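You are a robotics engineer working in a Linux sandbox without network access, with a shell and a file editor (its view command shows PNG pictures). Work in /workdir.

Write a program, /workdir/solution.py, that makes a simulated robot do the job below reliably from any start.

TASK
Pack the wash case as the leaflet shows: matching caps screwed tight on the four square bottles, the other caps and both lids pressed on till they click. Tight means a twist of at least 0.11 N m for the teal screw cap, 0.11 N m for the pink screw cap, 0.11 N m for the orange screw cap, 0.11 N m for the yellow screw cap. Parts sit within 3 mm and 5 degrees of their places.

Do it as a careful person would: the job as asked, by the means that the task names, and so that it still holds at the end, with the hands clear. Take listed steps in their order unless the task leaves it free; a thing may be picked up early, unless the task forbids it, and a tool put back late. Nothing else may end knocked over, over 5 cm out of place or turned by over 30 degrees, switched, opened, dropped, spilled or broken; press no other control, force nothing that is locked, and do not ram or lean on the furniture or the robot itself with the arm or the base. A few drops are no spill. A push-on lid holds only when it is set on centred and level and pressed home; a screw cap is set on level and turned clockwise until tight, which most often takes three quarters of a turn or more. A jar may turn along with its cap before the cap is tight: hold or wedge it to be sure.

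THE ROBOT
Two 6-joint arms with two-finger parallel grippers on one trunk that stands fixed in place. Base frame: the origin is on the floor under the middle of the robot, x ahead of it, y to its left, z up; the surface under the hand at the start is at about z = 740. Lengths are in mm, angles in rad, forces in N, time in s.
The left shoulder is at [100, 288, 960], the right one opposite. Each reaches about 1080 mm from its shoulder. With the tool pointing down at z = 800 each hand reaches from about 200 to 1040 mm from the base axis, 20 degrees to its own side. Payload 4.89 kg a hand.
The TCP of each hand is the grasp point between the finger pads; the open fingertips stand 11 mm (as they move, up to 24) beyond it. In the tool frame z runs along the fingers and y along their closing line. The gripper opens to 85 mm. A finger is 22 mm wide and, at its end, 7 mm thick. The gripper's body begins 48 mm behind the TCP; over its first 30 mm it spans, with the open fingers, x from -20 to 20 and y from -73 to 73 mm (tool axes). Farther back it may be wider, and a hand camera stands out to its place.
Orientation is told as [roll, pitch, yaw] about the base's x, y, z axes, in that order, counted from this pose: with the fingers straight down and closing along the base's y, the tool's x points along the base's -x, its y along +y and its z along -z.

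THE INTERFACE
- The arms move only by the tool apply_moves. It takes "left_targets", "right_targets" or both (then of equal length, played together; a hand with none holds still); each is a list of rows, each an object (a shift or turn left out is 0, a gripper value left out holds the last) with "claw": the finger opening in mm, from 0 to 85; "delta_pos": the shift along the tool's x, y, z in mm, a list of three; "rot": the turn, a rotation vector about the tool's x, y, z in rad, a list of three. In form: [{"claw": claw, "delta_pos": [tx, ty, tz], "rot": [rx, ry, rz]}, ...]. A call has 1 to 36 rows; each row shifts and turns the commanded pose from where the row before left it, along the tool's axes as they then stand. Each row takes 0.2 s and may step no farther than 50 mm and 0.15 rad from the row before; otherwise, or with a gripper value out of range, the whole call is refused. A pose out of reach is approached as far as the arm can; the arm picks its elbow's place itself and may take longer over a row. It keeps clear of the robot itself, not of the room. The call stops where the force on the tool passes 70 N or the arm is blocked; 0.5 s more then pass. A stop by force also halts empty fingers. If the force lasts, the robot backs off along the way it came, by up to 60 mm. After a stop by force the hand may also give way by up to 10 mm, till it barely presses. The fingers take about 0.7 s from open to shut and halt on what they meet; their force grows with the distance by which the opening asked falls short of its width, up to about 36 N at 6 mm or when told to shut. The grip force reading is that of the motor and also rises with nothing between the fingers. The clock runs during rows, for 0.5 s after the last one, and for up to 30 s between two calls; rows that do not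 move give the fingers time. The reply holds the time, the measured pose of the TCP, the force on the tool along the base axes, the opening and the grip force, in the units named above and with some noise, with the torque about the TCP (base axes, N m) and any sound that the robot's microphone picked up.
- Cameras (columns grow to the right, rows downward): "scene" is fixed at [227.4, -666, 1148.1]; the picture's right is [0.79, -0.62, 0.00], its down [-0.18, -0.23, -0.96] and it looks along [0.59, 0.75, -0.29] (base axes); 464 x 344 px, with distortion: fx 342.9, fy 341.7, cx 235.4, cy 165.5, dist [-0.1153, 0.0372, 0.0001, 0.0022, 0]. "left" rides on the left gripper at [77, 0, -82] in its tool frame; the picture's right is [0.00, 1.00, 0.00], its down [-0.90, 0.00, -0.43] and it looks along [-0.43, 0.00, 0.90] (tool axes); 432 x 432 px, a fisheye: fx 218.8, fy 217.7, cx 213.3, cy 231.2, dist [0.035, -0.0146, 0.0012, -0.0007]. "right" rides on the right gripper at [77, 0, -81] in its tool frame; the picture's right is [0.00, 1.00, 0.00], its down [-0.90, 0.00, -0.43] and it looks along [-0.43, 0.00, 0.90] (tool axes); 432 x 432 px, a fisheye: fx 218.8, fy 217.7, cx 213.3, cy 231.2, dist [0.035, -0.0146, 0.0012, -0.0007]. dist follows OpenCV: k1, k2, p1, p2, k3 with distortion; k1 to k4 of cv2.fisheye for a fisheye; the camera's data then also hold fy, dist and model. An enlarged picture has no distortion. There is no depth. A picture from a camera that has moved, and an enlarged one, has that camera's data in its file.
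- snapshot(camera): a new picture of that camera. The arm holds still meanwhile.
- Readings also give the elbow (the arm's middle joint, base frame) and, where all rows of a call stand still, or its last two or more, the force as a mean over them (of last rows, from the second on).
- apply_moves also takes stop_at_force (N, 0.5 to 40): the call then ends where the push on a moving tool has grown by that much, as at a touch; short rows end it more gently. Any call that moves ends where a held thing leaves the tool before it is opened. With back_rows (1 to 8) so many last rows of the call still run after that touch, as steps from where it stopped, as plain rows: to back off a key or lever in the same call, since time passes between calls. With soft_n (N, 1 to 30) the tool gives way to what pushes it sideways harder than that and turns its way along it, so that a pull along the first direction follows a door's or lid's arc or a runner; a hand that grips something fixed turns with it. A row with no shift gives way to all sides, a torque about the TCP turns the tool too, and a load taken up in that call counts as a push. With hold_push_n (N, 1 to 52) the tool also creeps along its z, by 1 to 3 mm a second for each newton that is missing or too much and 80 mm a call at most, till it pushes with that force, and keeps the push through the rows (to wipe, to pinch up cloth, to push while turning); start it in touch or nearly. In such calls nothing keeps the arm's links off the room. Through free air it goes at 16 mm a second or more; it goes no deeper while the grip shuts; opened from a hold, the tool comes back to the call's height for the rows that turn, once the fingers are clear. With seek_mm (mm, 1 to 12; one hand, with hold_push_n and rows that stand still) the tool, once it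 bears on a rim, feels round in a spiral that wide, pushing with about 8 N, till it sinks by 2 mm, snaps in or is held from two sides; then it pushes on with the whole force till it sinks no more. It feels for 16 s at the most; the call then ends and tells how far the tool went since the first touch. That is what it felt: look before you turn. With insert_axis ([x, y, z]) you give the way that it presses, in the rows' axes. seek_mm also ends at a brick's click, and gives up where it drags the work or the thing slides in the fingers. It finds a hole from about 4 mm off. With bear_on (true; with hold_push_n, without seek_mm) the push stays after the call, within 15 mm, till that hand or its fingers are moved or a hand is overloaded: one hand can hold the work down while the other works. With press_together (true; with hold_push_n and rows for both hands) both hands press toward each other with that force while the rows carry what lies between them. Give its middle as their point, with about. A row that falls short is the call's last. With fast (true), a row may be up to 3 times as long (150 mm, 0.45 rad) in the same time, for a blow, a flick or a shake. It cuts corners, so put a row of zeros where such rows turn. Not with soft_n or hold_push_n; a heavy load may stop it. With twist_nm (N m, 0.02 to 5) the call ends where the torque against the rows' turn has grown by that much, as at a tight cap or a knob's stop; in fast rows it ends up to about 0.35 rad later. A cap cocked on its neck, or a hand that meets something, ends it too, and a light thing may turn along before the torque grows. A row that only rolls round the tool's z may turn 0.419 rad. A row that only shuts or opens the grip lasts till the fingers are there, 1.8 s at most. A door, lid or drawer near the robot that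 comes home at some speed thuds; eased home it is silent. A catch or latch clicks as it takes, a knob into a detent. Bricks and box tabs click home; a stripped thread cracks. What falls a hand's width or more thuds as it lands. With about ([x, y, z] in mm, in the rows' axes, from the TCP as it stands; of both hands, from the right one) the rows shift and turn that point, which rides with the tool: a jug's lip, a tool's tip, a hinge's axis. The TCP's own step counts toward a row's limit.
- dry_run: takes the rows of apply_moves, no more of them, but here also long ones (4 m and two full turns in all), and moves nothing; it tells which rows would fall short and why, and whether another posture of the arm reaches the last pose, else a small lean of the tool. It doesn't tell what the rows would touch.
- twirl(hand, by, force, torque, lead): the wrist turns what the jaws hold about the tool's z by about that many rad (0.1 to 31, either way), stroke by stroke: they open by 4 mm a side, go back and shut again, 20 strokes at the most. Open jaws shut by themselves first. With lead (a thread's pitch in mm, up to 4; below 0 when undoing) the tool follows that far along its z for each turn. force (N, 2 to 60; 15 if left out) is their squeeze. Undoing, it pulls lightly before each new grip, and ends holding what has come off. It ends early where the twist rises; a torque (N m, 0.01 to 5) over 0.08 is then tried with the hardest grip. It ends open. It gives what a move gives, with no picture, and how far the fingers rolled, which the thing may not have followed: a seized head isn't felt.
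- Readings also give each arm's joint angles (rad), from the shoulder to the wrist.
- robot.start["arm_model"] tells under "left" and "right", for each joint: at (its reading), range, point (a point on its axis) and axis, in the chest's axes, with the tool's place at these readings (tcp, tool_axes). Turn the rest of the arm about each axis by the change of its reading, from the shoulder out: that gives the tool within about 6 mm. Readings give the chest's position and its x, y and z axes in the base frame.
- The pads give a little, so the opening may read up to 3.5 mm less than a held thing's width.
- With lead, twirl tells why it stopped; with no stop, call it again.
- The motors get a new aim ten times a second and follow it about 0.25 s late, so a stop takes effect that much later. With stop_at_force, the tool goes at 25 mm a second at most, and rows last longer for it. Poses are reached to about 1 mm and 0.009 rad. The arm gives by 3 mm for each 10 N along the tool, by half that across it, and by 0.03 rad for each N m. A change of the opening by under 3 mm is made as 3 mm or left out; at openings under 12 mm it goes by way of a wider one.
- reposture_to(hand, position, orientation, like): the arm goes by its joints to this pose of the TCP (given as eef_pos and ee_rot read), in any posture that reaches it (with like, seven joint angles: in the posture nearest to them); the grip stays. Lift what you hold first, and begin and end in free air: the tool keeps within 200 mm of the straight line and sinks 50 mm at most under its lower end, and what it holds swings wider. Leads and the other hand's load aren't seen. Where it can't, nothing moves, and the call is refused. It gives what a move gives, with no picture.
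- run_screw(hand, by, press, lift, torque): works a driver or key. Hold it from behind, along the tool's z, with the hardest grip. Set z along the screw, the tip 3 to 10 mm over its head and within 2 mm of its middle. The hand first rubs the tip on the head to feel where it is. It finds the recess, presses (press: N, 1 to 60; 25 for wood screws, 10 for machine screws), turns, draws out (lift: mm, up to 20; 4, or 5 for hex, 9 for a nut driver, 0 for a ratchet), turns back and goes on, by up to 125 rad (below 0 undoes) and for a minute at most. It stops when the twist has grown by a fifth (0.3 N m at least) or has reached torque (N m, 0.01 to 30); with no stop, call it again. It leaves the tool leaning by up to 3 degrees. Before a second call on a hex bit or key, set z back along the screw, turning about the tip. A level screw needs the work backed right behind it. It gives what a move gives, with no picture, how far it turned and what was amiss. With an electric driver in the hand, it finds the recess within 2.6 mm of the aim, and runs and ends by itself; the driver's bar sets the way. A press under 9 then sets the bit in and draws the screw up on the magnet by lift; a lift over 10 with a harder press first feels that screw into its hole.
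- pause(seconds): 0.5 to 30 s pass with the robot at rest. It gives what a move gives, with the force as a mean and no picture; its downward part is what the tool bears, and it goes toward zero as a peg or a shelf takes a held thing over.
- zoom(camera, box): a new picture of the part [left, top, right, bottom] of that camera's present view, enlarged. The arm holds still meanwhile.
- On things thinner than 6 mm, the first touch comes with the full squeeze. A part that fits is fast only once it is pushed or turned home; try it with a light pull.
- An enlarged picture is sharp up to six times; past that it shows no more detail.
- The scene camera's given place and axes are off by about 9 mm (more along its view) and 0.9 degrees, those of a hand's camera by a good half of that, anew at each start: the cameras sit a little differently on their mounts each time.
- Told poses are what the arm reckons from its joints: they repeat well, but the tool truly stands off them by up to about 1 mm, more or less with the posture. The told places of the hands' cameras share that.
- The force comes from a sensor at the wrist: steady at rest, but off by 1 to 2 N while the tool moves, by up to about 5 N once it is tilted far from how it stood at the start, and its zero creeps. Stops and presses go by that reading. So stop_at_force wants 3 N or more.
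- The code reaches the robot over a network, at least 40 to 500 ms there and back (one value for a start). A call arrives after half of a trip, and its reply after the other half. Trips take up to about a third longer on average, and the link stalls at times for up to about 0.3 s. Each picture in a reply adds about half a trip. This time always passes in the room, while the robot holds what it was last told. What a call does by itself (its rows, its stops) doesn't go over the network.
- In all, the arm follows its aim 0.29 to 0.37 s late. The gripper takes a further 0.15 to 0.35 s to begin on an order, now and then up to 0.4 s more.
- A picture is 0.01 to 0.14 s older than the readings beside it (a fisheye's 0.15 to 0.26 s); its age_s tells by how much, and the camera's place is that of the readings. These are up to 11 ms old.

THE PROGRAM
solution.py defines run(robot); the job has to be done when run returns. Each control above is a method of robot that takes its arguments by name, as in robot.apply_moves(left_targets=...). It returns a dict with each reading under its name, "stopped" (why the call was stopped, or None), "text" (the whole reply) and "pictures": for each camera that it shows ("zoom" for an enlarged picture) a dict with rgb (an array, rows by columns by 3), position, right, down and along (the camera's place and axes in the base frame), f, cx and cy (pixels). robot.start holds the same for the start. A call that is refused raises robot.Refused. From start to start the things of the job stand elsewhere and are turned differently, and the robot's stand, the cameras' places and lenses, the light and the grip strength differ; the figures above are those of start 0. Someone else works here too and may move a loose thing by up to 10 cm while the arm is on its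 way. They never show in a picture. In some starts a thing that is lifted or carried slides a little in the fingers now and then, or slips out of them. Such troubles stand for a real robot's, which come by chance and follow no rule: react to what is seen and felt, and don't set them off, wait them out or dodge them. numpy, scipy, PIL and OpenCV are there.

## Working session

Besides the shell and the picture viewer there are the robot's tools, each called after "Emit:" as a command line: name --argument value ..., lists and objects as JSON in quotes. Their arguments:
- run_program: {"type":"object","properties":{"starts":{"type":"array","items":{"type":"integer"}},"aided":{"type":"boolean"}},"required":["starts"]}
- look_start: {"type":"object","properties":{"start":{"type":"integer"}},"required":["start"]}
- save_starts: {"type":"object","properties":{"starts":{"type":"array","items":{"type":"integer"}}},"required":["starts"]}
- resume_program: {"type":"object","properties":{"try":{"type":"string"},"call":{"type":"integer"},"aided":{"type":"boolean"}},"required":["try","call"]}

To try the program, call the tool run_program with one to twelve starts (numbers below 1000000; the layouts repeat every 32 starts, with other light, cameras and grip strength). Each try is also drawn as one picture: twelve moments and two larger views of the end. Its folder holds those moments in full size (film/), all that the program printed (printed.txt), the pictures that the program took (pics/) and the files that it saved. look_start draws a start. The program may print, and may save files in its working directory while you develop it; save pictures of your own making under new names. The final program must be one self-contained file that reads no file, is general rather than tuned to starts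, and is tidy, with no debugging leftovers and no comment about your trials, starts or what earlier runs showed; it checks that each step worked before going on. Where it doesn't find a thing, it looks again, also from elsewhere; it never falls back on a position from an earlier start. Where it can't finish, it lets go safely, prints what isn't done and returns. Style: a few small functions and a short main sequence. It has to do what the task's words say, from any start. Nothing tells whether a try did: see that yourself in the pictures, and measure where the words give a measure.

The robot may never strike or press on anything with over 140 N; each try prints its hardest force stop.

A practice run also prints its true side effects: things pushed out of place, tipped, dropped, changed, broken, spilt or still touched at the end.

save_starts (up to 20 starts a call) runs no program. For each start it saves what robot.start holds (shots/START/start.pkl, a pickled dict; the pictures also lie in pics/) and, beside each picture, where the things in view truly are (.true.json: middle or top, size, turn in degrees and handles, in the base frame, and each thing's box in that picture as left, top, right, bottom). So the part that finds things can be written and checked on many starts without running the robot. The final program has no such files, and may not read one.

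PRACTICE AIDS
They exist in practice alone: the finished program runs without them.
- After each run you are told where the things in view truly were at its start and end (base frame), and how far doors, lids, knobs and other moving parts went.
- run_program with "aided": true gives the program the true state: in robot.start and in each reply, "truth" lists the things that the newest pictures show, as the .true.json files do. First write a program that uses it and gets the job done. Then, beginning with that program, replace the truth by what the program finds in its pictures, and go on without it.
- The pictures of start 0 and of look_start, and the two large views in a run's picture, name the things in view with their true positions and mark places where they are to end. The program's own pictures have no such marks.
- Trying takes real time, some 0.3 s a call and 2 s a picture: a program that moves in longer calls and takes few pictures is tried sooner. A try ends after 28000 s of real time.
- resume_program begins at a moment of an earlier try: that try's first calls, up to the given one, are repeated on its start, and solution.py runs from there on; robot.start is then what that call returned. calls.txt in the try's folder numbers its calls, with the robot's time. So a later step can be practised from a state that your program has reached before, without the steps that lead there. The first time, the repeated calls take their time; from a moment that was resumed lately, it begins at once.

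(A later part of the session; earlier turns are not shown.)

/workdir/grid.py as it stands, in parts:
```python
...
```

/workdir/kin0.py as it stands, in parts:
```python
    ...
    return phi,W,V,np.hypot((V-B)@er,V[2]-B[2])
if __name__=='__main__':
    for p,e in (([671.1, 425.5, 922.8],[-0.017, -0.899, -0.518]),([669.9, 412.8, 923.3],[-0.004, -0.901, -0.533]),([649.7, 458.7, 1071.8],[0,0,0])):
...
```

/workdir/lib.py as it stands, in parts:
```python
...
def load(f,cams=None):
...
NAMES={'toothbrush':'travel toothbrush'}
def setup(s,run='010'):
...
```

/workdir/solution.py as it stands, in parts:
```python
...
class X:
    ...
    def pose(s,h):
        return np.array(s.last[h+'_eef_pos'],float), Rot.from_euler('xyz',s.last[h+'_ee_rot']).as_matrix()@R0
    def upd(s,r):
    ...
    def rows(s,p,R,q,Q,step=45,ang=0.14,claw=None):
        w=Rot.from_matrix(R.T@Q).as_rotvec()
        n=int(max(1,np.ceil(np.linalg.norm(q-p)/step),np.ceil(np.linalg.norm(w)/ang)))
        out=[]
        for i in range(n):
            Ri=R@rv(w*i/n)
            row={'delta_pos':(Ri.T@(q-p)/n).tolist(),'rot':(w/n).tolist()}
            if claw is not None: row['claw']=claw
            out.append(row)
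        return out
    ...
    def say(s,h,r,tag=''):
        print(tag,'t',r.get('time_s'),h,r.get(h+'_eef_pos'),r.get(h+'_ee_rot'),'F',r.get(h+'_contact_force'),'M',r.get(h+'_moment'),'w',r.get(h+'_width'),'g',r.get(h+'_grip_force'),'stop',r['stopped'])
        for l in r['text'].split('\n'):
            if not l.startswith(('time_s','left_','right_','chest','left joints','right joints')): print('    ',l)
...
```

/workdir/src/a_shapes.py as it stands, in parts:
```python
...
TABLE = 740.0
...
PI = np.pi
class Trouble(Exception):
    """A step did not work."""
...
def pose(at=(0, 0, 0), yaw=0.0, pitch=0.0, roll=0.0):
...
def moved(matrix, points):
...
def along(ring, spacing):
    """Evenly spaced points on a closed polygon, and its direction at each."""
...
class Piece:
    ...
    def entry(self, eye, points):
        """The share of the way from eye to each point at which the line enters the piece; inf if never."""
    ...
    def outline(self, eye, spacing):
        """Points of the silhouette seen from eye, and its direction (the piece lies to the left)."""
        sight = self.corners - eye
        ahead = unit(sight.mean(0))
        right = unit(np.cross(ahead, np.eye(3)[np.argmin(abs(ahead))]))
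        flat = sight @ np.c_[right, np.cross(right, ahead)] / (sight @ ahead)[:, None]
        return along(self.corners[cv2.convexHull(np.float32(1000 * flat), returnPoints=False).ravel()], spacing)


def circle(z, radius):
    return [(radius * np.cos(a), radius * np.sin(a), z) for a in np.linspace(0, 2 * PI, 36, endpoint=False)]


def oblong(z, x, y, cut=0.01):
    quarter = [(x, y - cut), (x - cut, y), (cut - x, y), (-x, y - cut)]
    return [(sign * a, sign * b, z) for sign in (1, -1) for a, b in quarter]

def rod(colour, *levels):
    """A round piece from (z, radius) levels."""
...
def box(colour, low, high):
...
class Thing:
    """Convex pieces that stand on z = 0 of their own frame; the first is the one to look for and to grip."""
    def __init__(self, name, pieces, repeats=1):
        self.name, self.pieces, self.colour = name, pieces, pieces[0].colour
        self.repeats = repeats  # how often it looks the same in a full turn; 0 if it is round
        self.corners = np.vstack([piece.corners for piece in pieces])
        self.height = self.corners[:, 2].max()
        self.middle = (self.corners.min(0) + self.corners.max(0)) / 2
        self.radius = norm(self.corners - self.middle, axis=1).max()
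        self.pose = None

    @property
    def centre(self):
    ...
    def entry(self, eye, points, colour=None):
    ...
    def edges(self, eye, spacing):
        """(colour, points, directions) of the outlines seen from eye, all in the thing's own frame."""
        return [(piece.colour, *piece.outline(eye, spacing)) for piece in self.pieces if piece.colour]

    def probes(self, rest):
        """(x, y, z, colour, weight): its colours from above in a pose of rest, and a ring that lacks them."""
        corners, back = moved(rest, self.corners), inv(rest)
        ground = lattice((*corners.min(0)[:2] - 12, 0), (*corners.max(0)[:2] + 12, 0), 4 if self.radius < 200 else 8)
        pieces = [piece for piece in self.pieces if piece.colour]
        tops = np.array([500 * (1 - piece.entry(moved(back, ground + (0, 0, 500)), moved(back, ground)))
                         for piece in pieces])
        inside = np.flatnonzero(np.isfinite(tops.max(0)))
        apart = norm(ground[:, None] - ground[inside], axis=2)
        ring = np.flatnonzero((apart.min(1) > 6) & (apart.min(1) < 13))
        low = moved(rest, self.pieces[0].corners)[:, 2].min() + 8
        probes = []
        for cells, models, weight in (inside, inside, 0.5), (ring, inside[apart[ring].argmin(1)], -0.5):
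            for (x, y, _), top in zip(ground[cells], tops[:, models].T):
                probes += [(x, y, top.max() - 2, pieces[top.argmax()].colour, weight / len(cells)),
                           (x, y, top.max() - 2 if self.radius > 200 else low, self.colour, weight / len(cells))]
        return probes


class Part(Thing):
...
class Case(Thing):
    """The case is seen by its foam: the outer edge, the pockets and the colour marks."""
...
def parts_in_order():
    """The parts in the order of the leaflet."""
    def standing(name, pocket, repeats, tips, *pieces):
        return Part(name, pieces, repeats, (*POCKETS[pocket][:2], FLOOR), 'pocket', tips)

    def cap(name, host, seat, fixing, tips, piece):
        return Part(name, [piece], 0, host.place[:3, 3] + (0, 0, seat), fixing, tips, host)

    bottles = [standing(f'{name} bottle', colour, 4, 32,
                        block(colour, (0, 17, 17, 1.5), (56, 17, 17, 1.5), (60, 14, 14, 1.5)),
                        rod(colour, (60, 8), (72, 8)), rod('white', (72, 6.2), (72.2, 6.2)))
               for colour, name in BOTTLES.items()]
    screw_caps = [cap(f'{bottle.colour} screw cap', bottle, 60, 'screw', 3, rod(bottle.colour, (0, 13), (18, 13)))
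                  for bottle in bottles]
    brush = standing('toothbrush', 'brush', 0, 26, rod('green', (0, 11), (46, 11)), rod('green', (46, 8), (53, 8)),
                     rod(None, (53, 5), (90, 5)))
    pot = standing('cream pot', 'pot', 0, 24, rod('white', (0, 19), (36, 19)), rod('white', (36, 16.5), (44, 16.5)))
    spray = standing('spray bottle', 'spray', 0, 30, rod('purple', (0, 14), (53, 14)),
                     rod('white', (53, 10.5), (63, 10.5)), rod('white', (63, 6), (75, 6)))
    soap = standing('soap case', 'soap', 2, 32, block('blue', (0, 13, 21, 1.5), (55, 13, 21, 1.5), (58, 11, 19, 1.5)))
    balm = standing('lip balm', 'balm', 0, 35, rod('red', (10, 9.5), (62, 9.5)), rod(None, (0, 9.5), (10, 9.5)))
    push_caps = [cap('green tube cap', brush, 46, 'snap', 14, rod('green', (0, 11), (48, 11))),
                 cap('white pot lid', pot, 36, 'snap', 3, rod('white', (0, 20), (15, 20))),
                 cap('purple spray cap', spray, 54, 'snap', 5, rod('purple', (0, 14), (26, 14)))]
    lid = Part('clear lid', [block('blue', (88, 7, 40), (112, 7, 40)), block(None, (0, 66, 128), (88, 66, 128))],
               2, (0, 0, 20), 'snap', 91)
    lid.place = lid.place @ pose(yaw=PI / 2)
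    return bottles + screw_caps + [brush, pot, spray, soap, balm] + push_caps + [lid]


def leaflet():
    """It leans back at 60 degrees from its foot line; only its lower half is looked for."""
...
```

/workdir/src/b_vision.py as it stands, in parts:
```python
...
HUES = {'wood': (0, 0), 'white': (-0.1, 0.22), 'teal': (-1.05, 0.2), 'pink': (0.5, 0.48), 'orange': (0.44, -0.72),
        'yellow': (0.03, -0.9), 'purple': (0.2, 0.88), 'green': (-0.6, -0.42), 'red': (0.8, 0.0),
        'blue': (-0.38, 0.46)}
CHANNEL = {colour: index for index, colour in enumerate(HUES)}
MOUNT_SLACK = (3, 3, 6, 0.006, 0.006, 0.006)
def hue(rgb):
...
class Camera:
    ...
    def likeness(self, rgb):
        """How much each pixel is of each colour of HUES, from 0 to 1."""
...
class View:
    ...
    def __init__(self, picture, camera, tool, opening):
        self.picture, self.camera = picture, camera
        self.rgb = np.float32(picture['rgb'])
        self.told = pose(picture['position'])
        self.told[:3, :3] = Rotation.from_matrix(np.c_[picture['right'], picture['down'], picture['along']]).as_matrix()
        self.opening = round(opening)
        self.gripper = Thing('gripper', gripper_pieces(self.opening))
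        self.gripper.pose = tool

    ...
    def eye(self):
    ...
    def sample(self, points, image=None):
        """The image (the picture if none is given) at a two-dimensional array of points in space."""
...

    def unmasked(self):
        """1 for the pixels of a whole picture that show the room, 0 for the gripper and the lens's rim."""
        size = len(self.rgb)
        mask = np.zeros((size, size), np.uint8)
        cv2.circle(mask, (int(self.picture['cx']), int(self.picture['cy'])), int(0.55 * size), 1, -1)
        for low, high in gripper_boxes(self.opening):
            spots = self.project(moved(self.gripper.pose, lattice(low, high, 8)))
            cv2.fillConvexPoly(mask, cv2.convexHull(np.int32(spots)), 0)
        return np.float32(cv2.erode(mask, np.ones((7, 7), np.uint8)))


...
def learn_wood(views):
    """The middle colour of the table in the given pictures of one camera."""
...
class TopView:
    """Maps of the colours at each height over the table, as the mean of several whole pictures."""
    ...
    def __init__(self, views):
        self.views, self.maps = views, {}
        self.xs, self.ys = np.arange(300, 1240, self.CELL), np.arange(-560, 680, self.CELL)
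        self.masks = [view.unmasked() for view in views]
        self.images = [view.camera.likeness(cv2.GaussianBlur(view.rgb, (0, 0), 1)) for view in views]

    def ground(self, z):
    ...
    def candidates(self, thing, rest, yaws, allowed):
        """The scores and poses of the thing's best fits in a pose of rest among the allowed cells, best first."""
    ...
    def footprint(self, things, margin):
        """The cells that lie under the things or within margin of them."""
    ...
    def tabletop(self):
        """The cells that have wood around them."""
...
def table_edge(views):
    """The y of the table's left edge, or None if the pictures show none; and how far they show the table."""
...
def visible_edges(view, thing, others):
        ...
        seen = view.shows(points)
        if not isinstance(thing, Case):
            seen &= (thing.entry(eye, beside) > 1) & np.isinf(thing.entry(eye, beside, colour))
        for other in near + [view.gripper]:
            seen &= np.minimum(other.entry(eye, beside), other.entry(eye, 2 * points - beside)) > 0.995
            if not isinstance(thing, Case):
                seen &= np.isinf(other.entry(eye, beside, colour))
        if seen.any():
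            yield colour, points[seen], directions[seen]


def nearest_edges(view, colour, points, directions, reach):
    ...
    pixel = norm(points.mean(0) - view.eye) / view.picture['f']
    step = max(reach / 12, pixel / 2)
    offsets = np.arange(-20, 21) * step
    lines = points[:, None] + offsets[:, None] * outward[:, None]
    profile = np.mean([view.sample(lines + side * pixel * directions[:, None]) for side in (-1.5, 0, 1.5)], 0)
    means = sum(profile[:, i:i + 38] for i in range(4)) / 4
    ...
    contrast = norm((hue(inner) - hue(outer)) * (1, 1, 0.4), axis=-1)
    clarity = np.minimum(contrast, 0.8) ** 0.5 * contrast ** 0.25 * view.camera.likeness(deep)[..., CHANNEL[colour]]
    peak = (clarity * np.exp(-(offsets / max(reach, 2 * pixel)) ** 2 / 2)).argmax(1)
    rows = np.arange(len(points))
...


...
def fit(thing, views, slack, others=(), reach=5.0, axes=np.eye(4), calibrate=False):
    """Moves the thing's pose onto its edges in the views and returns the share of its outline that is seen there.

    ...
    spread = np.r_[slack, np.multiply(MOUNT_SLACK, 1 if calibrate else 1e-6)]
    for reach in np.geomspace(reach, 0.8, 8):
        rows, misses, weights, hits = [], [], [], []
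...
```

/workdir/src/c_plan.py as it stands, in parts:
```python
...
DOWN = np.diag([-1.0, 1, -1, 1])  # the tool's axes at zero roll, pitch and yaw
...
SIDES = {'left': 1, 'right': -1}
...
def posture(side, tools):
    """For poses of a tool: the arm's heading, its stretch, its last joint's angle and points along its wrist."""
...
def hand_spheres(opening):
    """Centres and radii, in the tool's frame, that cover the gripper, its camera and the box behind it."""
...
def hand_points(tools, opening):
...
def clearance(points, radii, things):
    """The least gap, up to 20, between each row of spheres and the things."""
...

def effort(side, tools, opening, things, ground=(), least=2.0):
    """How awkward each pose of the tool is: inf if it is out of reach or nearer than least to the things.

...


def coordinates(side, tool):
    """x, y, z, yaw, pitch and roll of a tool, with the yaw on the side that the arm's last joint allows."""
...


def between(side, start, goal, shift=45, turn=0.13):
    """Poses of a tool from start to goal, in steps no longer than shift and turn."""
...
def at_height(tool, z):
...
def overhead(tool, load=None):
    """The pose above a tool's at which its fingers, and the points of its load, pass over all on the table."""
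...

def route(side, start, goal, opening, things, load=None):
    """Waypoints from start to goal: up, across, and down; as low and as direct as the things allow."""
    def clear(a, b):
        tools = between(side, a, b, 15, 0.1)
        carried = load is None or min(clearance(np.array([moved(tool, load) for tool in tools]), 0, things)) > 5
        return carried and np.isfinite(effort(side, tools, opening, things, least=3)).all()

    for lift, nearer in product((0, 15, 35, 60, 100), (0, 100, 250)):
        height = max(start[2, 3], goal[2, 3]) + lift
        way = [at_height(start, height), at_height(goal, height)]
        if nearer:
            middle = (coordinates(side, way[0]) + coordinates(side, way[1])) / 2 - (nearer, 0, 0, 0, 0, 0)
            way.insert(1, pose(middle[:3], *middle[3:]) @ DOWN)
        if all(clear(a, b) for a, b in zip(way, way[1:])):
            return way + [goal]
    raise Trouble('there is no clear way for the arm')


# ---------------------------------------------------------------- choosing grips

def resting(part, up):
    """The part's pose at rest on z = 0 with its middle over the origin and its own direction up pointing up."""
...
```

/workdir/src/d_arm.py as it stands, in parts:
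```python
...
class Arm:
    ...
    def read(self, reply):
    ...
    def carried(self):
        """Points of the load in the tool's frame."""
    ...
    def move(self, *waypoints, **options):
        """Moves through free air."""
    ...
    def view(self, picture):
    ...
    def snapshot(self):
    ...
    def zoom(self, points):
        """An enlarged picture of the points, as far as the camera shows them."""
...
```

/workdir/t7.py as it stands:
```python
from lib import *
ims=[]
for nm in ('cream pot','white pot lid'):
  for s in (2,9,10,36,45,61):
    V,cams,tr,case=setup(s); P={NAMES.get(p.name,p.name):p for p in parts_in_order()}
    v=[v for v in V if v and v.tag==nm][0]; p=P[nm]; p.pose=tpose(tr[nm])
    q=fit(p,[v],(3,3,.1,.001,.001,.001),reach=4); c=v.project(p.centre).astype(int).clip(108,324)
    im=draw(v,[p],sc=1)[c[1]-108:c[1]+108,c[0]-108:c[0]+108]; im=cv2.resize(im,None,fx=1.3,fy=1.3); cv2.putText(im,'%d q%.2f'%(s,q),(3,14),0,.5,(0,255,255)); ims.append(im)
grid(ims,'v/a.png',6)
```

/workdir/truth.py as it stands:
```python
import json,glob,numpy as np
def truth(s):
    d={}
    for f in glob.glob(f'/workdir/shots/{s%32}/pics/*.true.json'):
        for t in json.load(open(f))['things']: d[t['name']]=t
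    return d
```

View /workdir/v/a.png

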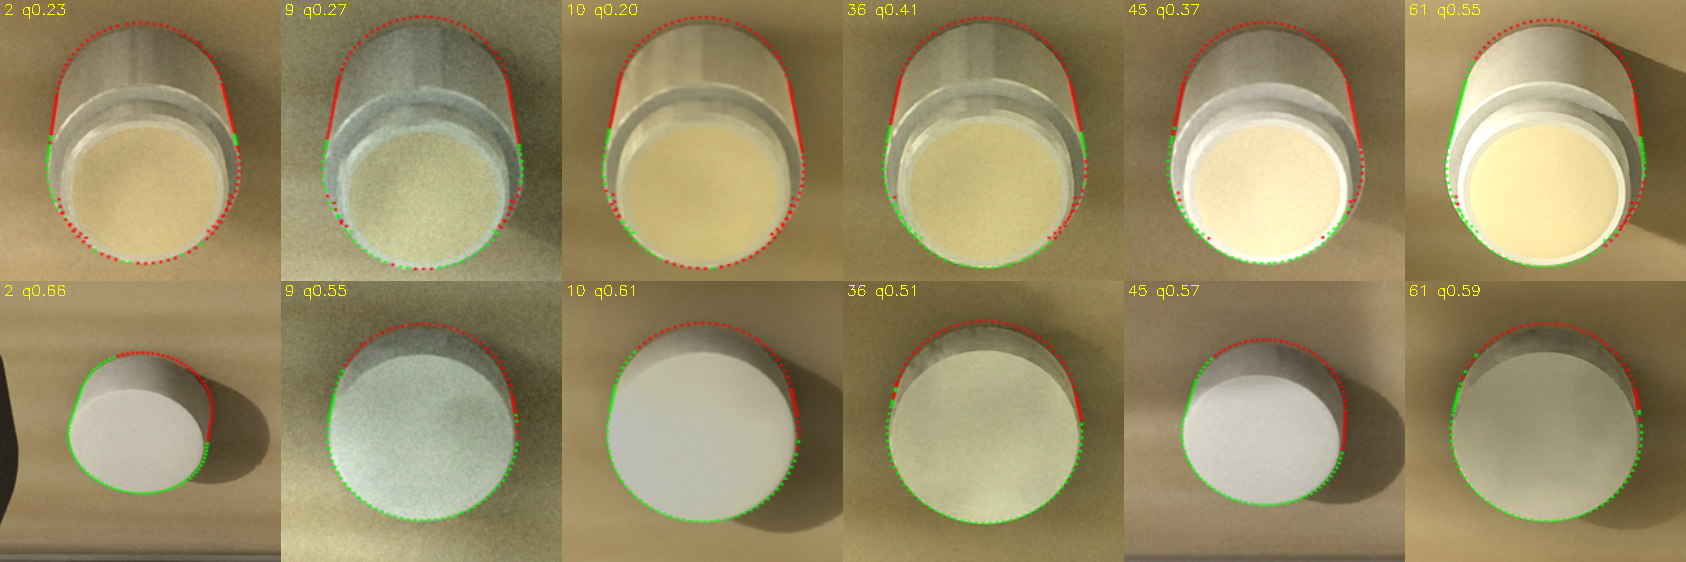

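```bash
cd /workdir && python3 - <<'E'
p='src/a_shapes.py'; s=open(p).read()
s=s.replace('''        return along(self.corners[cv2.convexHull(np.float32(1000 * flat), returnPoints=False).ravel()], spacing)
''','''        return along(self.corners[cv2.convexHull(np.float32(1000 * flat), returnPoints=False).ravel()], spacing)

    def rim(self, eye, spacing):
        """The same for the half of an end's rim that is not part of the silhouette."""
        heights = self.corners[:, 2]
        ring = self.corners[heights == heights.max()] if eye[2] > 0 else self.corners[heights == heights.min()][::-1]
        points, directions = along(ring, spacing)
        near = (np.cross(directions, (0, 0, np.sign(eye[2]))) * (eye - points)).sum(1) > 0
        return points[near], directions[near]
''')
s=s.replace('''        """(colour, points, directions) of the outlines seen from eye, all in the thing's own frame."""
        return [(piece.colour, *piece.outline(eye, spacing)) for piece in self.pieces if piece.colour]
''','''        """(colour, points, directions) of the outlines seen from eye, all in the thing's own frame.

        White sides take on the colour of the table, so a white part is also known by its rims.
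        """
        rims = [piece for piece in self.pieces if piece.colour == 'white'] if self.pale else []
        return ([(piece.colour, *piece.outline(eye, spacing)) for piece in self.pieces if piece.colour]
                + [(piece.colour, *piece.rim(eye, spacing)) for piece in rims])
''')
s=s.replace('''        self.pose = None

    @property''','''        self.pale = self.colour == 'white' and self.radius < 50
        self.pose = None

    @property''')
s=s.replace('''        return probes

''','''        return [(x, y, z, 'pale' if self.pale else colour, weight) for x, y, z, colour, weight in probes]

''')
s=s.replace("rod('white', (36, 16.5), (44, 16.5)))","rod('white', (36, 16.5), (44, 16.5)),\n                   rod('wood', (44, 15), (44.1, 15)))")
open(p,'w').write(s)
p='src/b_vision.py'; s=open(p).read()
s=s.replace("enumerate(HUES)}","enumerate([*HUES, 'pale'])}")
s=s.replace("self.rgb = np.float32(picture['rgb'])","self.rgb = cv2.GaussianBlur(np.float32(picture['rgb']), (0, 0), 0.8)")
s=s.replace('''        self.images = [view.camera.likeness(cv2.GaussianBlur(view.rgb, (0, 0), 1)) for view in views]
''','''        self.images = [view.colours() for view in views]
''')
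s=s.replace('''    def unmasked(self):''','''    def colours(self):
        """The likeness to each colour, and how much paler each white or wooden pixel is than its surroundings."""
        shares = self.camera.likeness(self.rgb)
        change = hue(self.rgb) - hue(np.float32(cv2.medianBlur(np.uint8(self.rgb), 71)))
        pale = np.clip(change @ np.float32([-2, 4, 2]) - 0.2, 0, 1) * shares[..., :2].sum(-1)
        return np.dstack([shares, pale])

    def unmasked(self):''')
s=s.replace('''        if not isinstance(thing, Case):
            seen &= (thing.entry(eye, beside) > 1) & np.isinf(thing.entry(eye, beside, colour))
        for other in near + [view.gripper]:
            seen &= np.minimum(other.entry(eye, beside), other.entry(eye, 2 * points - beside)) > 0.995
            if not isinstance(thing, Case):
                seen &= np.isinf(other.entry(eye, beside, colour))
''','''        if not isinstance(thing, Case):
            seen &= thing.entry(eye, beside) > 1
        for other in near + [view.gripper]:
            seen &= np.minimum(other.entry(eye, beside), other.entry(eye, 2 * points - beside)) > 0.995
        for other in near + [thing] if colour != 'white' else []:
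            seen &= np.isinf(other.entry(eye, beside, colour))  # no edge shows against the same colour
''')
s=s.replace("    step = max(reach / 12, pixel / 2)\n","    step = max(reach / 12, pixel / 2, 0.12)\n")
s=s.replace("profile = np.mean([view.sample(lines + side * pixel * directions[:, None]) for side in (-1.5, 0, 1.5)], 0)","profile = np.mean([view.sample(lines + side * max(1.5 * pixel, 0.5) * directions[:, None]) for side in (-1, 0, 1)], 0)")
s=s.replace('''    clarity = np.minimum(contrast, 0.8) ** 0.5 * contrast ** 0.25 * view.camera.likeness(deep)[..., CHANNEL[colour]]
''','''    likeness = view.camera.likeness(deep)
    inside = likeness[..., CHANNEL[colour]] + 0.5 * likeness[..., CHANNEL['wood']] * (colour == 'white')
    clarity = np.minimum(contrast, 0.8) ** 0.5 * contrast ** 0.25 * inside
''')
s=s.replace("for reach in np.geomspace(reach, 0.8, 8):","for reach in np.geomspace(reach, 1, 3 + int(np.log2(reach))):")
open(p,'w').write(s)
E
cat > src/e_scene.py <<'E'


# ---------------------------------------------------------------- knowing where things are

SURVEY = {'left': [(560, 370), (800, 370), (800, 180), (560, 180), (560, -20), (800, -20)],
          'right': [(560, -220), (800, -220), (800, -20), (560, -20)]}
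ON_TABLE = (5, 5, 0.1, 0.001, 0.001)  # the slack of a thing at rest, but for its turn


class Scene:
    """The arms, and every thing where it was last seen."""

    def __init__(self, robot):
        self.arms = {side: Arm(robot, side) for side in SIDES}
        self.case, self.leaflet, self.parts = Case(), leaflet(), parts_in_order()
        self.table = Thing('table', [box(None, (200, -900, -50), (1400, 900, 0))])
        self.wall = Thing('wall', [box(None, (-200, 0, -50), (1400, 300, 900))])
        self.table.pose, self.wall.pose = pose((0, 0, TABLE)), pose((0, 570, TABLE))

    def things(self, *but):
        return [thing for thing in (self.case, self.leaflet, self.wall, *self.parts)
                if thing.pose is not None and thing not in but]

    def opaque(self, *but):
        return self.things(self.wall, self.parts[-1], *but)

    def follow_case(self):
        for part in self.parts:
            if part.packed:
                part.pose = self.case.pose @ part.place

    def use(self, side):
        """The arm on that side, with the other one out of its way."""
        for arm in self.arms.values():
            if arm.side != side and norm(arm.pose - arm.rest) > 20:
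                self.travel(arm, arm.rest, 85)
        return self.arms[side]

    def travel(self, arm, goal, opening=None):
        start = overhead(arm.pose, arm.carried()) if arm.pose[2, 3] < SAFE + 24 and not arm.load else arm.pose
        way = route(arm.side, start, goal, opening or arm.opening, self.things(arm.load), arm.carried())
        if norm(way[0] - arm.pose) > 1 and opening:
            arm.move(way.pop(0))
        arm.move(*way, opening=opening)


def sweep(scene, side, spots):
    """Whole pictures from above the spots, with the camera turned outward."""
    arm, views = scene.use(side), []
    for spot in spots:
        scene.travel(arm, pose((*spot, 950), -SIDES[side] * PI / 2) @ DOWN, 85)
        views.append(arm.snapshot())
    return views


def find_case(scene, top):
    case = scene.case
    yaws = np.arange(72) * PI / 36
    if case.pose is not None:
        yaws = yaws[np.cos(yaws - np.arctan2(case.pose[1, 0], case.pose[0, 0])) > 0.3]
    score, case.pose = next(top.candidates(case, np.eye(4), yaws, True), (0, case.pose))
    scene.follow_case()
    if score < 0.2 or fit(case, top.views, (*ON_TABLE, 0.1), [p for p in scene.parts if p.packed], 10) < 0.25:
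        raise Trouble('the case is not to be seen')
    scene.follow_case()


def calibrate(scene, side):
    """Learns how the arm's camera is mounted from pictures of the case taken from three sides."""
    arm, case, views = scene.use(side), scene.case, []
    shoulder = np.array([60, 420 * SIDES[side]])
    spot = shoulder + (case.centre[:2] - shoulder) * min(1, 850 / norm(case.centre[:2] - shoulder))
    for yaw in np.array([-1, 0, 1]) * SIDES[side] * PI / 2:
        scene.travel(arm, pose((*spot, 890), yaw) @ DOWN, 85)
        views.append(arm.zoom(moved(case.pose, case.corners)))
    if fit(case, views, (10, 10, 0.3, 0.002, 0.002, 0.1), reach=12, calibrate=True) < 0.6:
        raise Trouble(f'the {side} camera could not be calibrated')


def rests(part, fallen):
    """(rest, yaws) for the ways in which the part may be found."""
    ways = [(resting(part, (0, 0, 1)), np.arange(0, 2 * PI / part.repeats, PI / 12) if part.repeats else [0])]
    if fallen or 'tube' in part.name:
        ways += [(resting(part, up), np.arange(24) * PI / 12) for up in [(1, 0, 0), (0, 1, 0)][:1 + (part.repeats == 2)]]
    return ways


def slack(part):
    upright_and_round = not part.repeats and abs(part.pose[2, 2]) > 0.9
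    return (*ON_TABLE, 0.001 if upright_and_round else 0.3)


def sightings(scene, top, part, allowed, fallen):
    """(merit, part, pose) for the likeliest places of the part."""
    found = []
    for rest, yaws in rests(part, fallen):
        for _, (score, part.pose) in zip(range(4), top.candidates(part, rest, yaws, allowed)):
            if score < 0.45 * max([merit for merit, *_ in found], default=0) - 0.35:
                break
            views = sorted(top.views, key=lambda view: norm(view.eye - part.centre))[:4]
            found.append((score + fit(part, views, slack(part), [scene.case]), part, part.pose))
    part.pose = None
    return found


def find_parts(scene, top, fallen):
    """Gives each loose part the best of its sightings that no likelier one stands on."""
    lid, (x, y, _) = scene.parts[-1], top.ground(0).transpose(2, 0, 1)
    loose = [part for part in scene.parts[:-1] if not part.packed]
    for part in loose:
        part.pose = None
    merit, _, lid.pose = max(sightings(scene, top, lid, y < 100, False), key=lambda s: s[0], default=(0, lid, None))
    allowed = top.tabletop() & ~top.footprint(scene.things(), 6)
    found = [sighting for part in loose for sighting in sightings(scene, top, part, allowed, fallen)]
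    beyond = -400 if lid.pose is None else lid.centre[1] - 70  # what lies past the lid belongs to another job
    for merit, part, place in sorted(found, key=lambda s: 0.7 * (s[2][1, 3] < beyond) - s[0]):
        centre = moved(place, part.middle)
        free = all(other.pose is None or norm((other.centre - centre)[:2]) > 20 for other in loose)
        if part.pose is None and merit > 0.5 and free:
            part.pose = place


def survey(scene, fallen=False):
    """Looks over the whole table and finds the wall, the case, the leaflet and every loose part."""
    first = scene.case.pose is None
    right, left = sweep(scene, 'right', SURVEY['right']), sweep(scene, 'left', SURVEY['left'][::-1])
    edge, seen = table_edge(left[-2:])
    if edge is None:
        scene.wall.pose[1, 3] = seen
        left += sweep(scene, 'left', [(x, seen - 200) for x in (560, 800)])
        edge, seen = table_edge(left[-2:])
    scene.wall.pose[1, 3] = edge or seen
    if first:
        learn_wood(left)
        learn_wood(right)
        find_case(scene, TopView(left + right))
        calibrate(scene, 'left')
        calibrate(scene, 'right')
    top = TopView(left + right)
    if not first:
        find_case(scene, top)
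    x, y, _ = top.ground(0).transpose(2, 0, 1)
    _, scene.leaflet.pose = next(top.candidates(scene.leaflet, np.eye(4), (-0.1, 0, 0.1), (x > 800) & (y > -250)), (0, None))
    find_parts(scene, top, fallen)
E
sed -i 's/\[a-c\]_\*/[a-e]_*/' lib.py
cat > t4.py <<'E'
from lib import *
import cProfile,pstats
class FS(Scene):
    def __init__(s):
        s.case, s.leaflet, s.parts = Case(), leaflet(), parts_in_order()
        s.wall = Thing('wall', [box(None, (-200, 0, -50), (1400, 300, 900))]); s.wall.pose=pose((0, 590, TABLE))
_s=sightings
def sightings(scene,top,part,allowed,fallen):
    f=_s(scene,top,part,allowed,fallen)
    if part.colour in ('white','purple','green'): print('      ',part.name,[(round(float(m),2),p[:2,3].astype(int).tolist()) for m,_,p in f])
    return f
pr=cProfile.Profile()
for s in (2,9,10,36,45,61):
    V,cams,tr,case=setup(s); t0=time.time(); sc=FS(); sc.case=case; pr.enable()
    S=V[:6]+V[24:28]; top=TopView(S); x,y,_=top.ground(0).transpose(2,0,1)
    _, sc.leaflet.pose = next(top.candidates(sc.leaflet, np.eye(4), (-0.1, 0, 0.1), (x > 800) & (y > -250)), (0, None))
    find_parts(sc,top,False); pr.disable()
    print(s,'%.1fs'%(time.time()-t0),sc.leaflet.pose[:2,3],[(p.name,None if p.pose is None else round(float(norm(p.pose[:2,3]-tr[NAMES.get(p.name,p.name)]['centre'][:2])),1)) for p in sc.parts if NAMES.get(p.name,p.name) in tr and (p.pose is None or p.pale or norm(p.pose[:2,3]-tr[NAMES.get(p.name,p.name)]['centre'][:2])>3)])
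pstats.Stats(pr).sort_stats('tottime').print_stats(8)
E
python3 t4.py | cut -c1-200; python3 t7.py
```

```text
2 7.0s [988. -24.] [('cream pot', 2.3), ('white pot lid', 1.6)]
9 7.3s [880. -16.] [('cream pot', 2.1), ('white pot lid', 1.1)]
10 7.1s [884. -12.] [('cream pot', 0.9), ('white pot lid', 1.4)]
36 7.4s [980. -24.] [('cream pot', 1.4), ('white pot lid', 1.2)]
45 7.8s [940.  64.] [('cream pot', 1.7), ('white pot lid', 0.4)]
61 6.8s [884. -12.] [('cream pot', 2.0), ('white pot lid', 1.5)]
         16807653 function calls in 43.348 seconds

   Ordered by: internal time
   List reduced from 218 to 8 due to restriction <8>

   ncalls  tottime  percall  cumtime  percall filename:lineno(function)
    37956    5.961    0.000    7.028    0.000 /workdir/src/b_vision.py:88(pixels)
   846132    4.721    0.000    4.721    0.000 {method 'reduce' of 'numpy.ufunc' objects}
   289154    4.435    0.000    6.186    0.000 /workdir/src/a_shapes.py:83(entry)
     1344    4.415    0.003    4.415    0.003 {filter2D}
    26088    3.975    0.000    3.975    0.000 {remap}
   185563    2.232    0.000    2.267    0.000 /workdir/src/a_shapes.py:44(moved)
     1350    1.637    0.001   13.969    0.010 /workdir/src/b_vision.py:120(at)
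     7976    1.117    0.000    6.163    0.001 /workdir/src/b_vision.py:193(nearest_edges)
```

```bash
cd /workdir && sed -i 's/^pr=cProfile.Profile()/import lib; lib.sightings=sightings\npr=cProfile.Profile()/; s/^pstats.*//' t4.py && sed -i "s/if part.colour in ('white','purple','green'):/if part.colour in ('white',) or 'spray b' in part.name:/" t4.py && python3 t4.py | cut -c1-200
```

```text
       cream pot [(0.79, [808, 280]), (0.69, [933, -71]), (0.6, [382, 473]), (0.37, [300, -218])]
       spray bottle [(1.28, [885, 241]), (0.82, [892, 90]), (0.32, [399, -242]), (0.26, [404, -416])]
       white pot lid [(1.56, [932, -70]), (0.85, [370, 474]), (0.41, [1192, -316]), (0.59, [811, 281])]
2 6.8s [988. -24.] [('cream pot', 2.3), ('white pot lid', 1.6)]
       cream pot [(0.76, [711, -26]), (0.72, [874, 288]), (0.6, [298, 497]), (0.48, [760, 440])]
       spray bottle [(1.12, [637, 314]), (0.8, [793, 186]), (0.35, [1167, 100]), (0.3, [323, 202])]
       white pot lid [(1.55, [711, -26]), (0.61, [882, 289]), (0.58, [758, 451])]
9 7.0s [880. -16.] [('cream pot', 2.1), ('white pot lid', 1.1)]
       cream pot [(0.9, [816, 45]), (0.63, [560, 212]), (0.55, [299, 493]), (0.33, [299, 79])]
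       spray bottle [(0.88, [537, -82]), (0.81, [893, 320]), (0.42, [1186, 104]), (0.25, [327, -351])]
       white pot lid [(1.69, [816, 45]), (0.54, [558, 206])]
10 7.3s [884. -12.] [('cream pot', 0.9), ('white pot lid', 1.4)]
       cream pot [(1.02, [663, 350]), (0.79, [731, 148]), (0.63, [384, 466]), (0.37, [320, 199])]
       spray bottle [(1.11, [879, 253]), (0.79, [890, 56]), (0.3, [403, -244]), (0.3, [403, -98])]
       white pot lid [(1.56, [730, 148]), (0.85, [371, 468]), (0.43, [1200, -324]), (0.67, [661, 350])]
36 6.8s [980. -24.] [('cream pot', 1.4), ('white pot lid', 1.2)]
       cream pot [(1.27, [547, 307]), (0.75, [897, -32]), (0.54, [322, 522]), (0.49, [301, -216])]
       spray bottle [(1.21, [840, 142]), (0.82, [885, 89]), (0.45, [870, -395]), (0.42, [800, -397])]
       white pot lid [(1.57, [898, -32]), (0.67, [323, 522]), (0.86, [546, 309]), (0.72, [773, 497])]
45 7.2s [940.  64.] [('cream pot', 1.7), ('white pot lid', 0.4)]
       cream pot [(0.82, [766, 9]), (1.02, [667, 115]), (0.61, [299, 492]), (0.33, [915, 254])]
       spray bottle [(1.25, [674, 477]), (0.74, [727, -137]), (0.4, [1179, 112]), (0.31, [328, 198])]
       white pot lid [(1.53, [766, 8]), (0.45, [927, 272])]
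61 6.7s [884. -12.] [('cream pot', 2.0), ('white pot lid', 1.5)]
```

View /workdir/v/a.png

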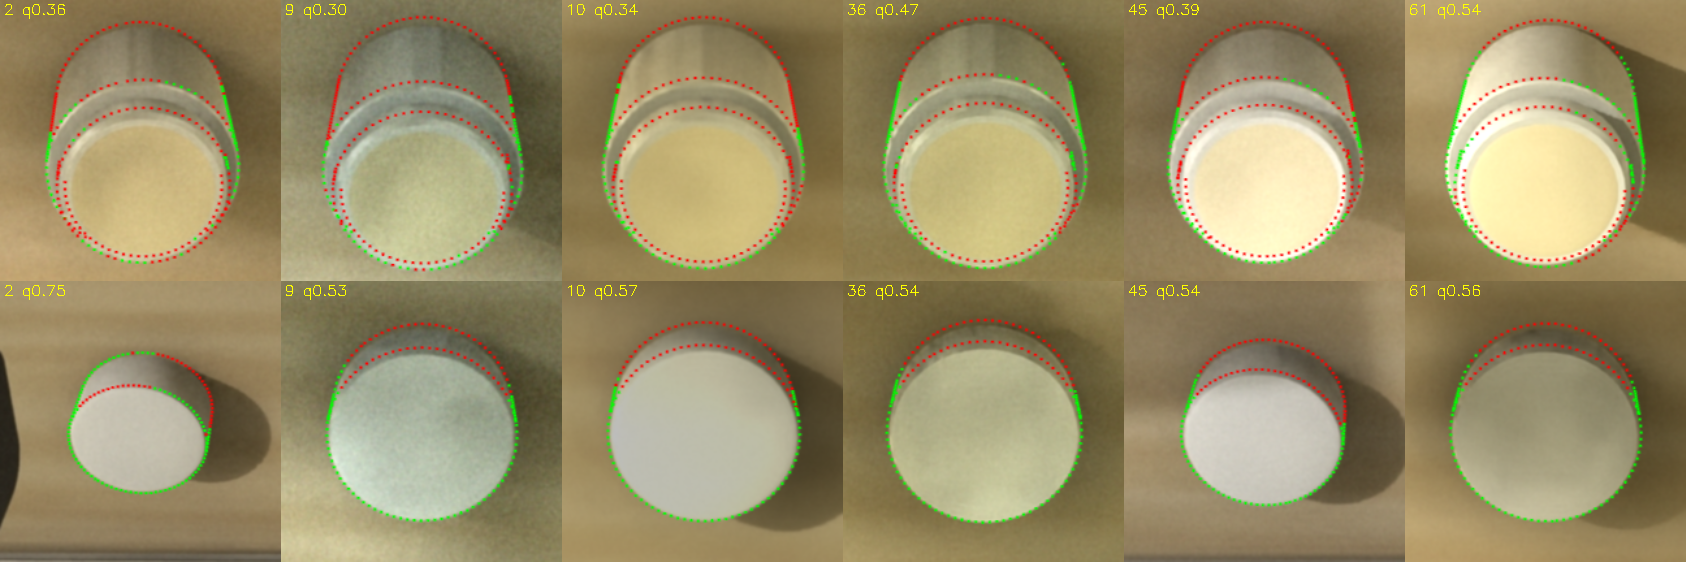

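```bash
cd /workdir && cat > src/y_debug.py <<'E'


# ================================================================ DEBUG (not in the final program)
import pickle, time, traceback
LOG = []
T0 = time.time()
_view = Arm.view
def _logged_view(self, picture):
    view = _view(self, picture)
    LOG.append(dict(tag=TAG[0], hand=self.side, pic=picture, pose=(self.pose[:3, 3], self.pose[:3, :3]), width=self.opening,
                    mount=self.camera.mount.copy(), wood=self.camera.wood.copy(), grip=self.grip, load=self.load and self.load.name))
    view.entry = LOG[-1]
    return view
Arm.view = _logged_view
TAG = ['start']
def dump(scene, robot):
    pickle.dump(LOG + [dict(tag='end', poses={t.name: t.pose for t in scene.things()}, t={t['name']: t for t in robot.start.get('truth', [])},
                            cams={s: (a.camera.mount, a.camera.wood) for s, a in scene.arms.items()})], open('log.pkl', 'wb'))
np.set_printoptions(suppress=True, precision=2, linewidth=200)
E
cat > e8.py <<'E'
def run(robot):
    scene = Scene(robot)
    try:
        TAG[0]='survey'; survey(scene)
        print('survey', time.time()-T0, scene.wall.pose[1,3])
        for part in scene.parts:
            print(part.name, None if part.pose is None else part.centre)
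            if part.colour in ('pink','orange','yellow'): continue
            TAG[0]=part.name
            side='right' if part is scene.parts[-1] else 'left'
            arm=scene.use(side)
            for yaw in (-2.2,-1.1,0,1.1,2.2):
                tool=pose((*part.centre[:2],900 if part is scene.parts[-1] else 860),yaw,-0.45)@DOWN@pose((0,0,-30))
                tool=pose(part.centre,yaw,-0.35)@DOWN@pose((0,0,-105))
                if np.isfinite(effort(side,tool[None],85,scene.things(),least=10))[0]:
                    scene.travel(arm,tool,85)
                    arm.zoom(moved(part.pose,part.corners)+(0,0,0))
                    if part is scene.parts[-1]: arm.zoom(moved(part.pose,part.pieces[0].corners))
    except Exception: traceback.print_exc()
    dump(scene, robot); print(time.time()-T0)
E
cat src/[a-e]_*.py src/y_debug.py e8.py > solution.py
```

```text
(no output)
```

Emit:
run_program --starts '[26,31]' --aided true

```text
start 26: the program ran to its end; ended at 0 s after 0 calls; force stops 0; side effects: none; picture: runs/012_start26/film.png
truly, at the start (base frame, mm): wash case middle [582.0, -14.0, 754.0], turned 176.0 degrees; shampoo bottle middle [572.0, 327.0, 776.0], turned -160.0 degrees; conditioner bottle middle [813.0, 305.0, 776.0], turned 72.0 degrees; shower gel bottle middle [644.0, 364.0, 776.0], turned 169.0 degrees; lotion bottle middle [657.0, 114.0, 776.0], turned 123.0 degrees; spray bottle middle [771.0, 180.0, 777.0], turned -145.0 degrees; cream pot middle [451.0, 119.0, 762.0], turned -165.0 degrees; travel toothbrush middle [702.0, 260.0, 785.0], turned -108.0 degrees; lip balm middle [752.0, 425.0, 771.0], turned 170.0 degrees; soap case middle [584.0, 403.0, 769.0], turned 29.0 degrees; teal screw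 cap middle [729.0, 127.0, 749.0], turned 74.0 degrees; pink screw cap middle [751.0, 329.0, 749.0], turned 47.0 degrees; orange screw cap middle [639.0, 240.0, 749.0], turned -50.0 degrees; yellow screw cap middle [852.0, 392.0, 749.0], turned -15.0 degrees; purple spray cap middle [837.0, -44.0, 753.0], turned 90.0 degrees; white pot lid middle [790.0, 97.0, 747.0], turned -102.0 degrees
truly, at the end (base frame, mm): wash case middle [582.0, -14.0, 754.0], turned 176.0 degrees; shampoo bottle middle [572.0, 327.0, 776.0], turned -160.0 degrees; conditioner bottle middle [813.0, 305.0, 776.0], turned 72.0 degrees; shower gel bottle middle [644.0, 364.0, 776.0], turned 169.0 degrees; lotion bottle middle [657.0, 114.0, 776.0], turned 123.0 degrees; spray bottle middle [771.0, 180.0, 777.0], turned -145.0 degrees; cream pot middle [451.0, 119.0, 762.0], turned -165.0 degrees; travel toothbrush middle [702.0, 260.0, 785.0], turned -108.0 degrees; lip balm middle [752.0, 425.0, 771.0], turned 170.0 degrees; soap case middle [584.0, 403.0, 769.0], turned 29.0 degrees; teal screw cap middle [729.0, 127.0, 749.0], turned 74.0 degrees; pink screw cap middle [751.0, 329.0, 749.0], turned 47.0 degrees; orange screw cap middle [639.0, 240.0, 749.0], turned -50.0 degrees; yellow screw cap middle [852.0, 392.0, 749.0], turned -15.0 degrees; purple spray cap middle [837.0, -44.0, 753.0], turned 90.0 degrees; white pot lid middle [790.0, 97.0, 747.0], turned -102.0 degrees
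Traceback (most recent call last):
  File "solution.py", line 955, in run
    TAG[0]='survey'; survey(scene)
                     ~~~~~~^^^^^^^
  File "solution.py", line 914, in survey
    right, left = sweep(scene, 'right', SURVEY['right']), sweep(scene, 'left', SURVEY['left'][::-1])
                  ~~~~~^^^^^^^^^^^^^^^^^^^^^^^^^^^^^^^^^
  File "solution.py", line 837, in sweep
    arm, views = scene.use(side), []
                 ~~~~~~~~~^^^^^^
  File "solution.py", line 824, in use
    self.travel(arm, arm.rest, 85)
    ~~~~~~~~~~~^^^^^^^^^^^^^^^^^^^
  File "solution.py", line 829, in travel
    way = route(arm.side, start, goal, opening or arm.opening, self.things(arm.load), arm.carried())
  File "solution.py", line 641, in route
    raise Trouble('there is no clear way for the arm')
<run_path>.Trouble: there is no clear way for the arm
0.11208653450012207

start 31: the program ran to its end; ended at 0 s after 0 calls; force stops 0; side effects: none; picture: runs/012_start31/film.png
truly, at the start (base frame, mm): wash case middle [593.0, 36.0, 754.0], turned -88.0 degrees; shampoo bottle middle [423.0, 96.0, 776.0], turned 76.0 degrees; conditioner bottle middle [550.0, 411.0, 776.0], turned 140.0 degrees; shower gel bottle middle [534.0, 240.0, 776.0], turned -162.0 degrees; lotion bottle middle [493.0, 520.0, 776.0], turned -101.0 degrees; spray bottle middle [454.0, 186.0, 777.0], turned -46.0 degrees; cream pot middle [610.0, 259.0, 762.0], turned -44.0 degrees; travel toothbrush middle [684.0, 364.0, 785.0], turned -122.0 degrees; lip balm middle [718.0, 198.0, 771.0], turned -70.0 degrees; soap case middle [675.0, 438.0, 769.0], turned -56.0 degrees; teal screw cap middle [825.0, 368.0, 749.0], turned -116.0 degrees; pink screw cap middle [738.0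, 277.0, 749.0], turned -39.0 degrees; orange screw cap middle [468.0, -68.0, 749.0], turned 6.0 degrees; yellow screw cap middle [581.0, 344.0, 749.0], turned 165.0 degrees; purple spray cap middle [752.0, -216.0, 753.0], turned -103.0 degrees; white pot lid middle [764.0, 97.0, 747.0], turned -136.0 degrees
truly, at the end (base frame, mm): wash case middle [593.0, 36.0, 754.0], turned -88.0 degrees; shampoo bottle middle [423.0, 96.0, 776.0], turned 76.0 degrees; conditioner bottle middle [550.0, 411.0, 776.0], turned 140.0 degrees; shower gel bottle middle [534.0, 240.0, 776.0], turned -162.0 degrees; lotion bottle middle [493.0, 520.0, 776.0], turned -101.0 degrees; spray bottle middle [454.0, 186.0, 777.0], turned -46.0 degrees; cream pot middle [610.0, 259.0, 762.0], turned -44.0 degrees; travel toothbrush middle [684.0, 364.0, 785.0], turned -122.0 degrees; lip balm middle [718.0, 198.0, 771.0], turned -70.0 degrees; soap case middle [675.0, 438.0, 769.0], turned -56.0 degrees; teal screw cap middle [825.0, 368.0, 749.0], turned -116.0 degrees; pink screw cap middle [738.0, 277.0, 749.0], turned -39.0 degrees; orange screw cap middle [468.0, -68.0, 749.0], turned 6.0 degrees; yellow screw cap middle [581.0, 344.0, 749.0], turned 165.0 degrees; purple spray cap middle [752.0, -216.0, 753.0], turned -103.0 degrees; white pot lid middle [764.0, 97.0, 747.0], turned -136.0 degrees
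Traceback (most recent call last):
  File "solution.py", line 955, in run
    TAG[0]='survey'; survey(scene)
                     ~~~~~~^^^^^^^
  File "solution.py", line 914, in survey
    right, left = sweep(scene, 'right', SURVEY['right']), sweep(scene, 'left', SURVEY['left'][::-1])
                  ~~~~~^^^^^^^^^^^^^^^^^^^^^^^^^^^^^^^^^
  File "solution.py", line 837, in sweep
    arm, views = scene.use(side), []
                 ~~~~~~~~~^^^^^^
  File "solution.py", line 824, in use
    self.travel(arm, arm.rest, 85)
    ~~~~~~~~~~~^^^^^^^^^^^^^^^^^^^
  File "solution.py", line 829, in travel
    way = route(arm.side, start, goal, opening or arm.opening, self.things(arm.load), arm.carried())
  File "solution.py", line 641, in route
    raise Trouble('there is no clear way for the arm')
<run_path>.Trouble: there is no clear way for the arm
0.12676620483398438
```

```bash
cd /workdir && python3 - <<'E'
p='src/c_plan.py'; s=open(p).read()
a=s.index('def effort('); b=s.index('def coordinates')
s=s[:a]+'''def room(side, tools, opening, things):
    """The least gap between the things and the hand, wrist and forearm for each pose of the tool."""
    wrist = posture(side, tools)[3]
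    radii = np.r_[hand_spheres(round(opening))[1], np.full(wrist.shape[1], 42)]
    return clearance(np.hstack([hand_points(tools, opening), wrist]), radii, things)


def strain(side, tools):
    """How awkward each pose of the tool is for the arm: inf if it is out of reach."""
    _, stretch, roll, _ = posture(side, tools)
    able = (stretch < 808) & (stretch > 260) & (abs(roll) < 2.9) & (SIDES[side] * tools[:, 1, 3] > -260)
    tilt = np.arccos(np.minimum(-tools[:, 2, 2], 1))
    return np.where(able, np.maximum(stretch - 740, 0) / 30 + 0.2 * abs(roll) + 4 * tilt, np.inf)


def effort(side, tools, opening, things, ground=()):
    """The strain plus a price for nearness to the things; the ground only must not be touched."""
    cost = strain(side, tools)
    able = np.isfinite(cost)
    gap, height = (room(side, tools[able], opening, group) for group in (things, ground))
    cost[able] += np.where((gap > 2) & (height > 0.5), (20 - gap) ** 2 / 60, np.inf)
    return cost


'''+s[b:]
a=s.index('    def clear(a, b):'); b=s.index('    for lift, nearer')
s=s[:a]+'''    def gaps(tools):
        carried = 20 if load is None else clearance(np.array([moved(tool, load) for tool in tools]), 0, things)
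        return np.minimum(room(side, tools, opening, things), carried)

    def clear(a, b):
        tools = between(side, a, b, 15, 0.1)
        return np.isfinite(strain(side, tools[1:])).all() and gaps(tools).min() > min(8, gaps(np.array([a, b])).min() - 1)

'''+s[b:]
s=s.replace("        if all(clear(a, b) for a, b in zip(way, way[1:])):","        roomy = min(gaps(np.array(way))) > 8 or min(gaps(np.array(way))) > min(gaps(np.array([start, goal]))) - 1 and lift == 100\n        if roomy and all(clear(a, b) for a, b in zip(way, way[1:])):")
open(p,'w').write(s)
E
python3 - <<'E'
p='/workdir/src/c_plan.py'; s=open(p).read()
a=s.index('def route('); b=s.index('# ---------------------------------------------------------------- choosing grips')
s=s[:a]+'''def route(side, start, goal, opening, things, load=None):
    """Waypoints from start to goal: up, across and down; as low and as direct as the things allow."""
    def gaps(tools):
        carried = 20 if load is None else clearance(np.array([moved(tool, load) for tool in tools]), 0, things)
        return np.minimum(room(side, tools, opening, things), carried)

    tightest = min(gaps(np.array([start, goal]))) - 1
    for least, lift, nearer in product((10, tightest), (0, 15, 35, 60, 100), (0, 100, 250)):
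        way = [at_height(end, max(start[2, 3], goal[2, 3]) + lift) for end in (start, goal)]
        if nearer:
            middle = (coordinates(side, way[0]) + coordinates(side, way[1])) / 2 - (nearer, 0, 0, 0, 0, 0)
            way.insert(1, pose(middle[:3], *middle[3:]) @ DOWN)
        tools = np.vstack([between(side, a, b, 15, 0.1)[1:] for a, b in zip(way, way[1:])])
        if np.isfinite(strain(side, tools)).all() and min(gaps(tools)) > least:
            return way + [goal]
    raise Trouble('there is no clear way for the arm')


'''+s[b:]
open(p,'w').write(s)
E
sed -i 's/scene.things(),least=10))\[0\]/scene.things()))[0] and room(side,tool[None],85,scene.things())[0]>10/' e8.py
cat > fake.py <<'E'
# kinematic stand-in that hands back stored pictures, to catch plain bugs
import pickle,numpy as np
from scipy.spatial.transform import Rotation as Rot
D=np.diag([-1.,1,-1])
class Fake:
    class Refused(Exception): pass
    def __init__(s,log,start):
        s.start=pickle.load(open(f'/workdir/shots/{start%32}/start.pkl','rb')); s.L=[e for e in pickle.load(open(log,'rb')) if e.get('hand') in('left','right')]
        s.p={h:(np.array(s.start[h+'_eef_pos']),Rot.from_euler('xyz',s.start[h+'_ee_rot']).as_matrix()@D) for h in('left','right')}; s.w=dict(left=85,right=85); s.n=0
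    def rep(s):
        r=dict(stopped=None,text=''); s.n+=1
        for h,(p,R) in s.p.items(): r.update({h+'_eef_pos':p,h+'_ee_rot':Rot.from_matrix(R@D).as_euler('xyz'),h+'_width':s.w[h],h+'_contact_force':[0,0,0],h+'_moment':[0,0,0]})
        return r
    def apply_moves(s,left_targets=None,right_targets=None,**k):
        h='left' if left_targets else 'right'; rows=left_targets or right_targets; assert 1<=len(rows)<=36
        for r in rows:
            p,R=s.p[h]; d=np.array(r.get('delta_pos',[0,0,0])); w=np.array(r.get('rot',[0,0,0])); assert np.linalg.norm(d)<=50 and np.linalg.norm(w)<=.15,r
            s.p[h]=(p+R@d,R@Rot.from_rotvec(w).as_matrix()); s.w[h]=r.get('claw',s.w[h])
        return s.rep()
    def pic(s,h,fish):
        p,R=s.p[h]; return min([e for e in s.L if e['hand']==h and (e['pic'].get('model')=='fisheye')==fish],key=lambda e:np.linalg.norm(e['pose'][0]-p)+100*np.linalg.norm(e['pose'][1]-R))['pic']
    def snapshot(s,camera): return dict(s.rep(),pictures={camera:s.pic(camera,True)})
    def zoom(s,camera,box): return dict(s.rep(),pictures={'zoom':s.pic(camera,False)})
if __name__=='__main__':
    import sys,os; exec(open('/workdir/solution.py').read()); os.chdir('/tmp'); f=Fake('/workdir/runs/010_start36/log.pkl',36); run(f); print(f.n,'calls')
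E
cat src/[a-e]_*.py src/y_debug.py e8.py > solution.py; python3 fake.py
```

```text
0.13953423500061035
12 callsTraceback (most recent call last):
  File "<string>", line 962, in run
  File "<string>", line 921, in survey
  File "<string>", line 846, in sweep
  File "<string>", line 836, in travel
  File "<string>", line 648, in route
Trouble: there is no clear way for the arm
```

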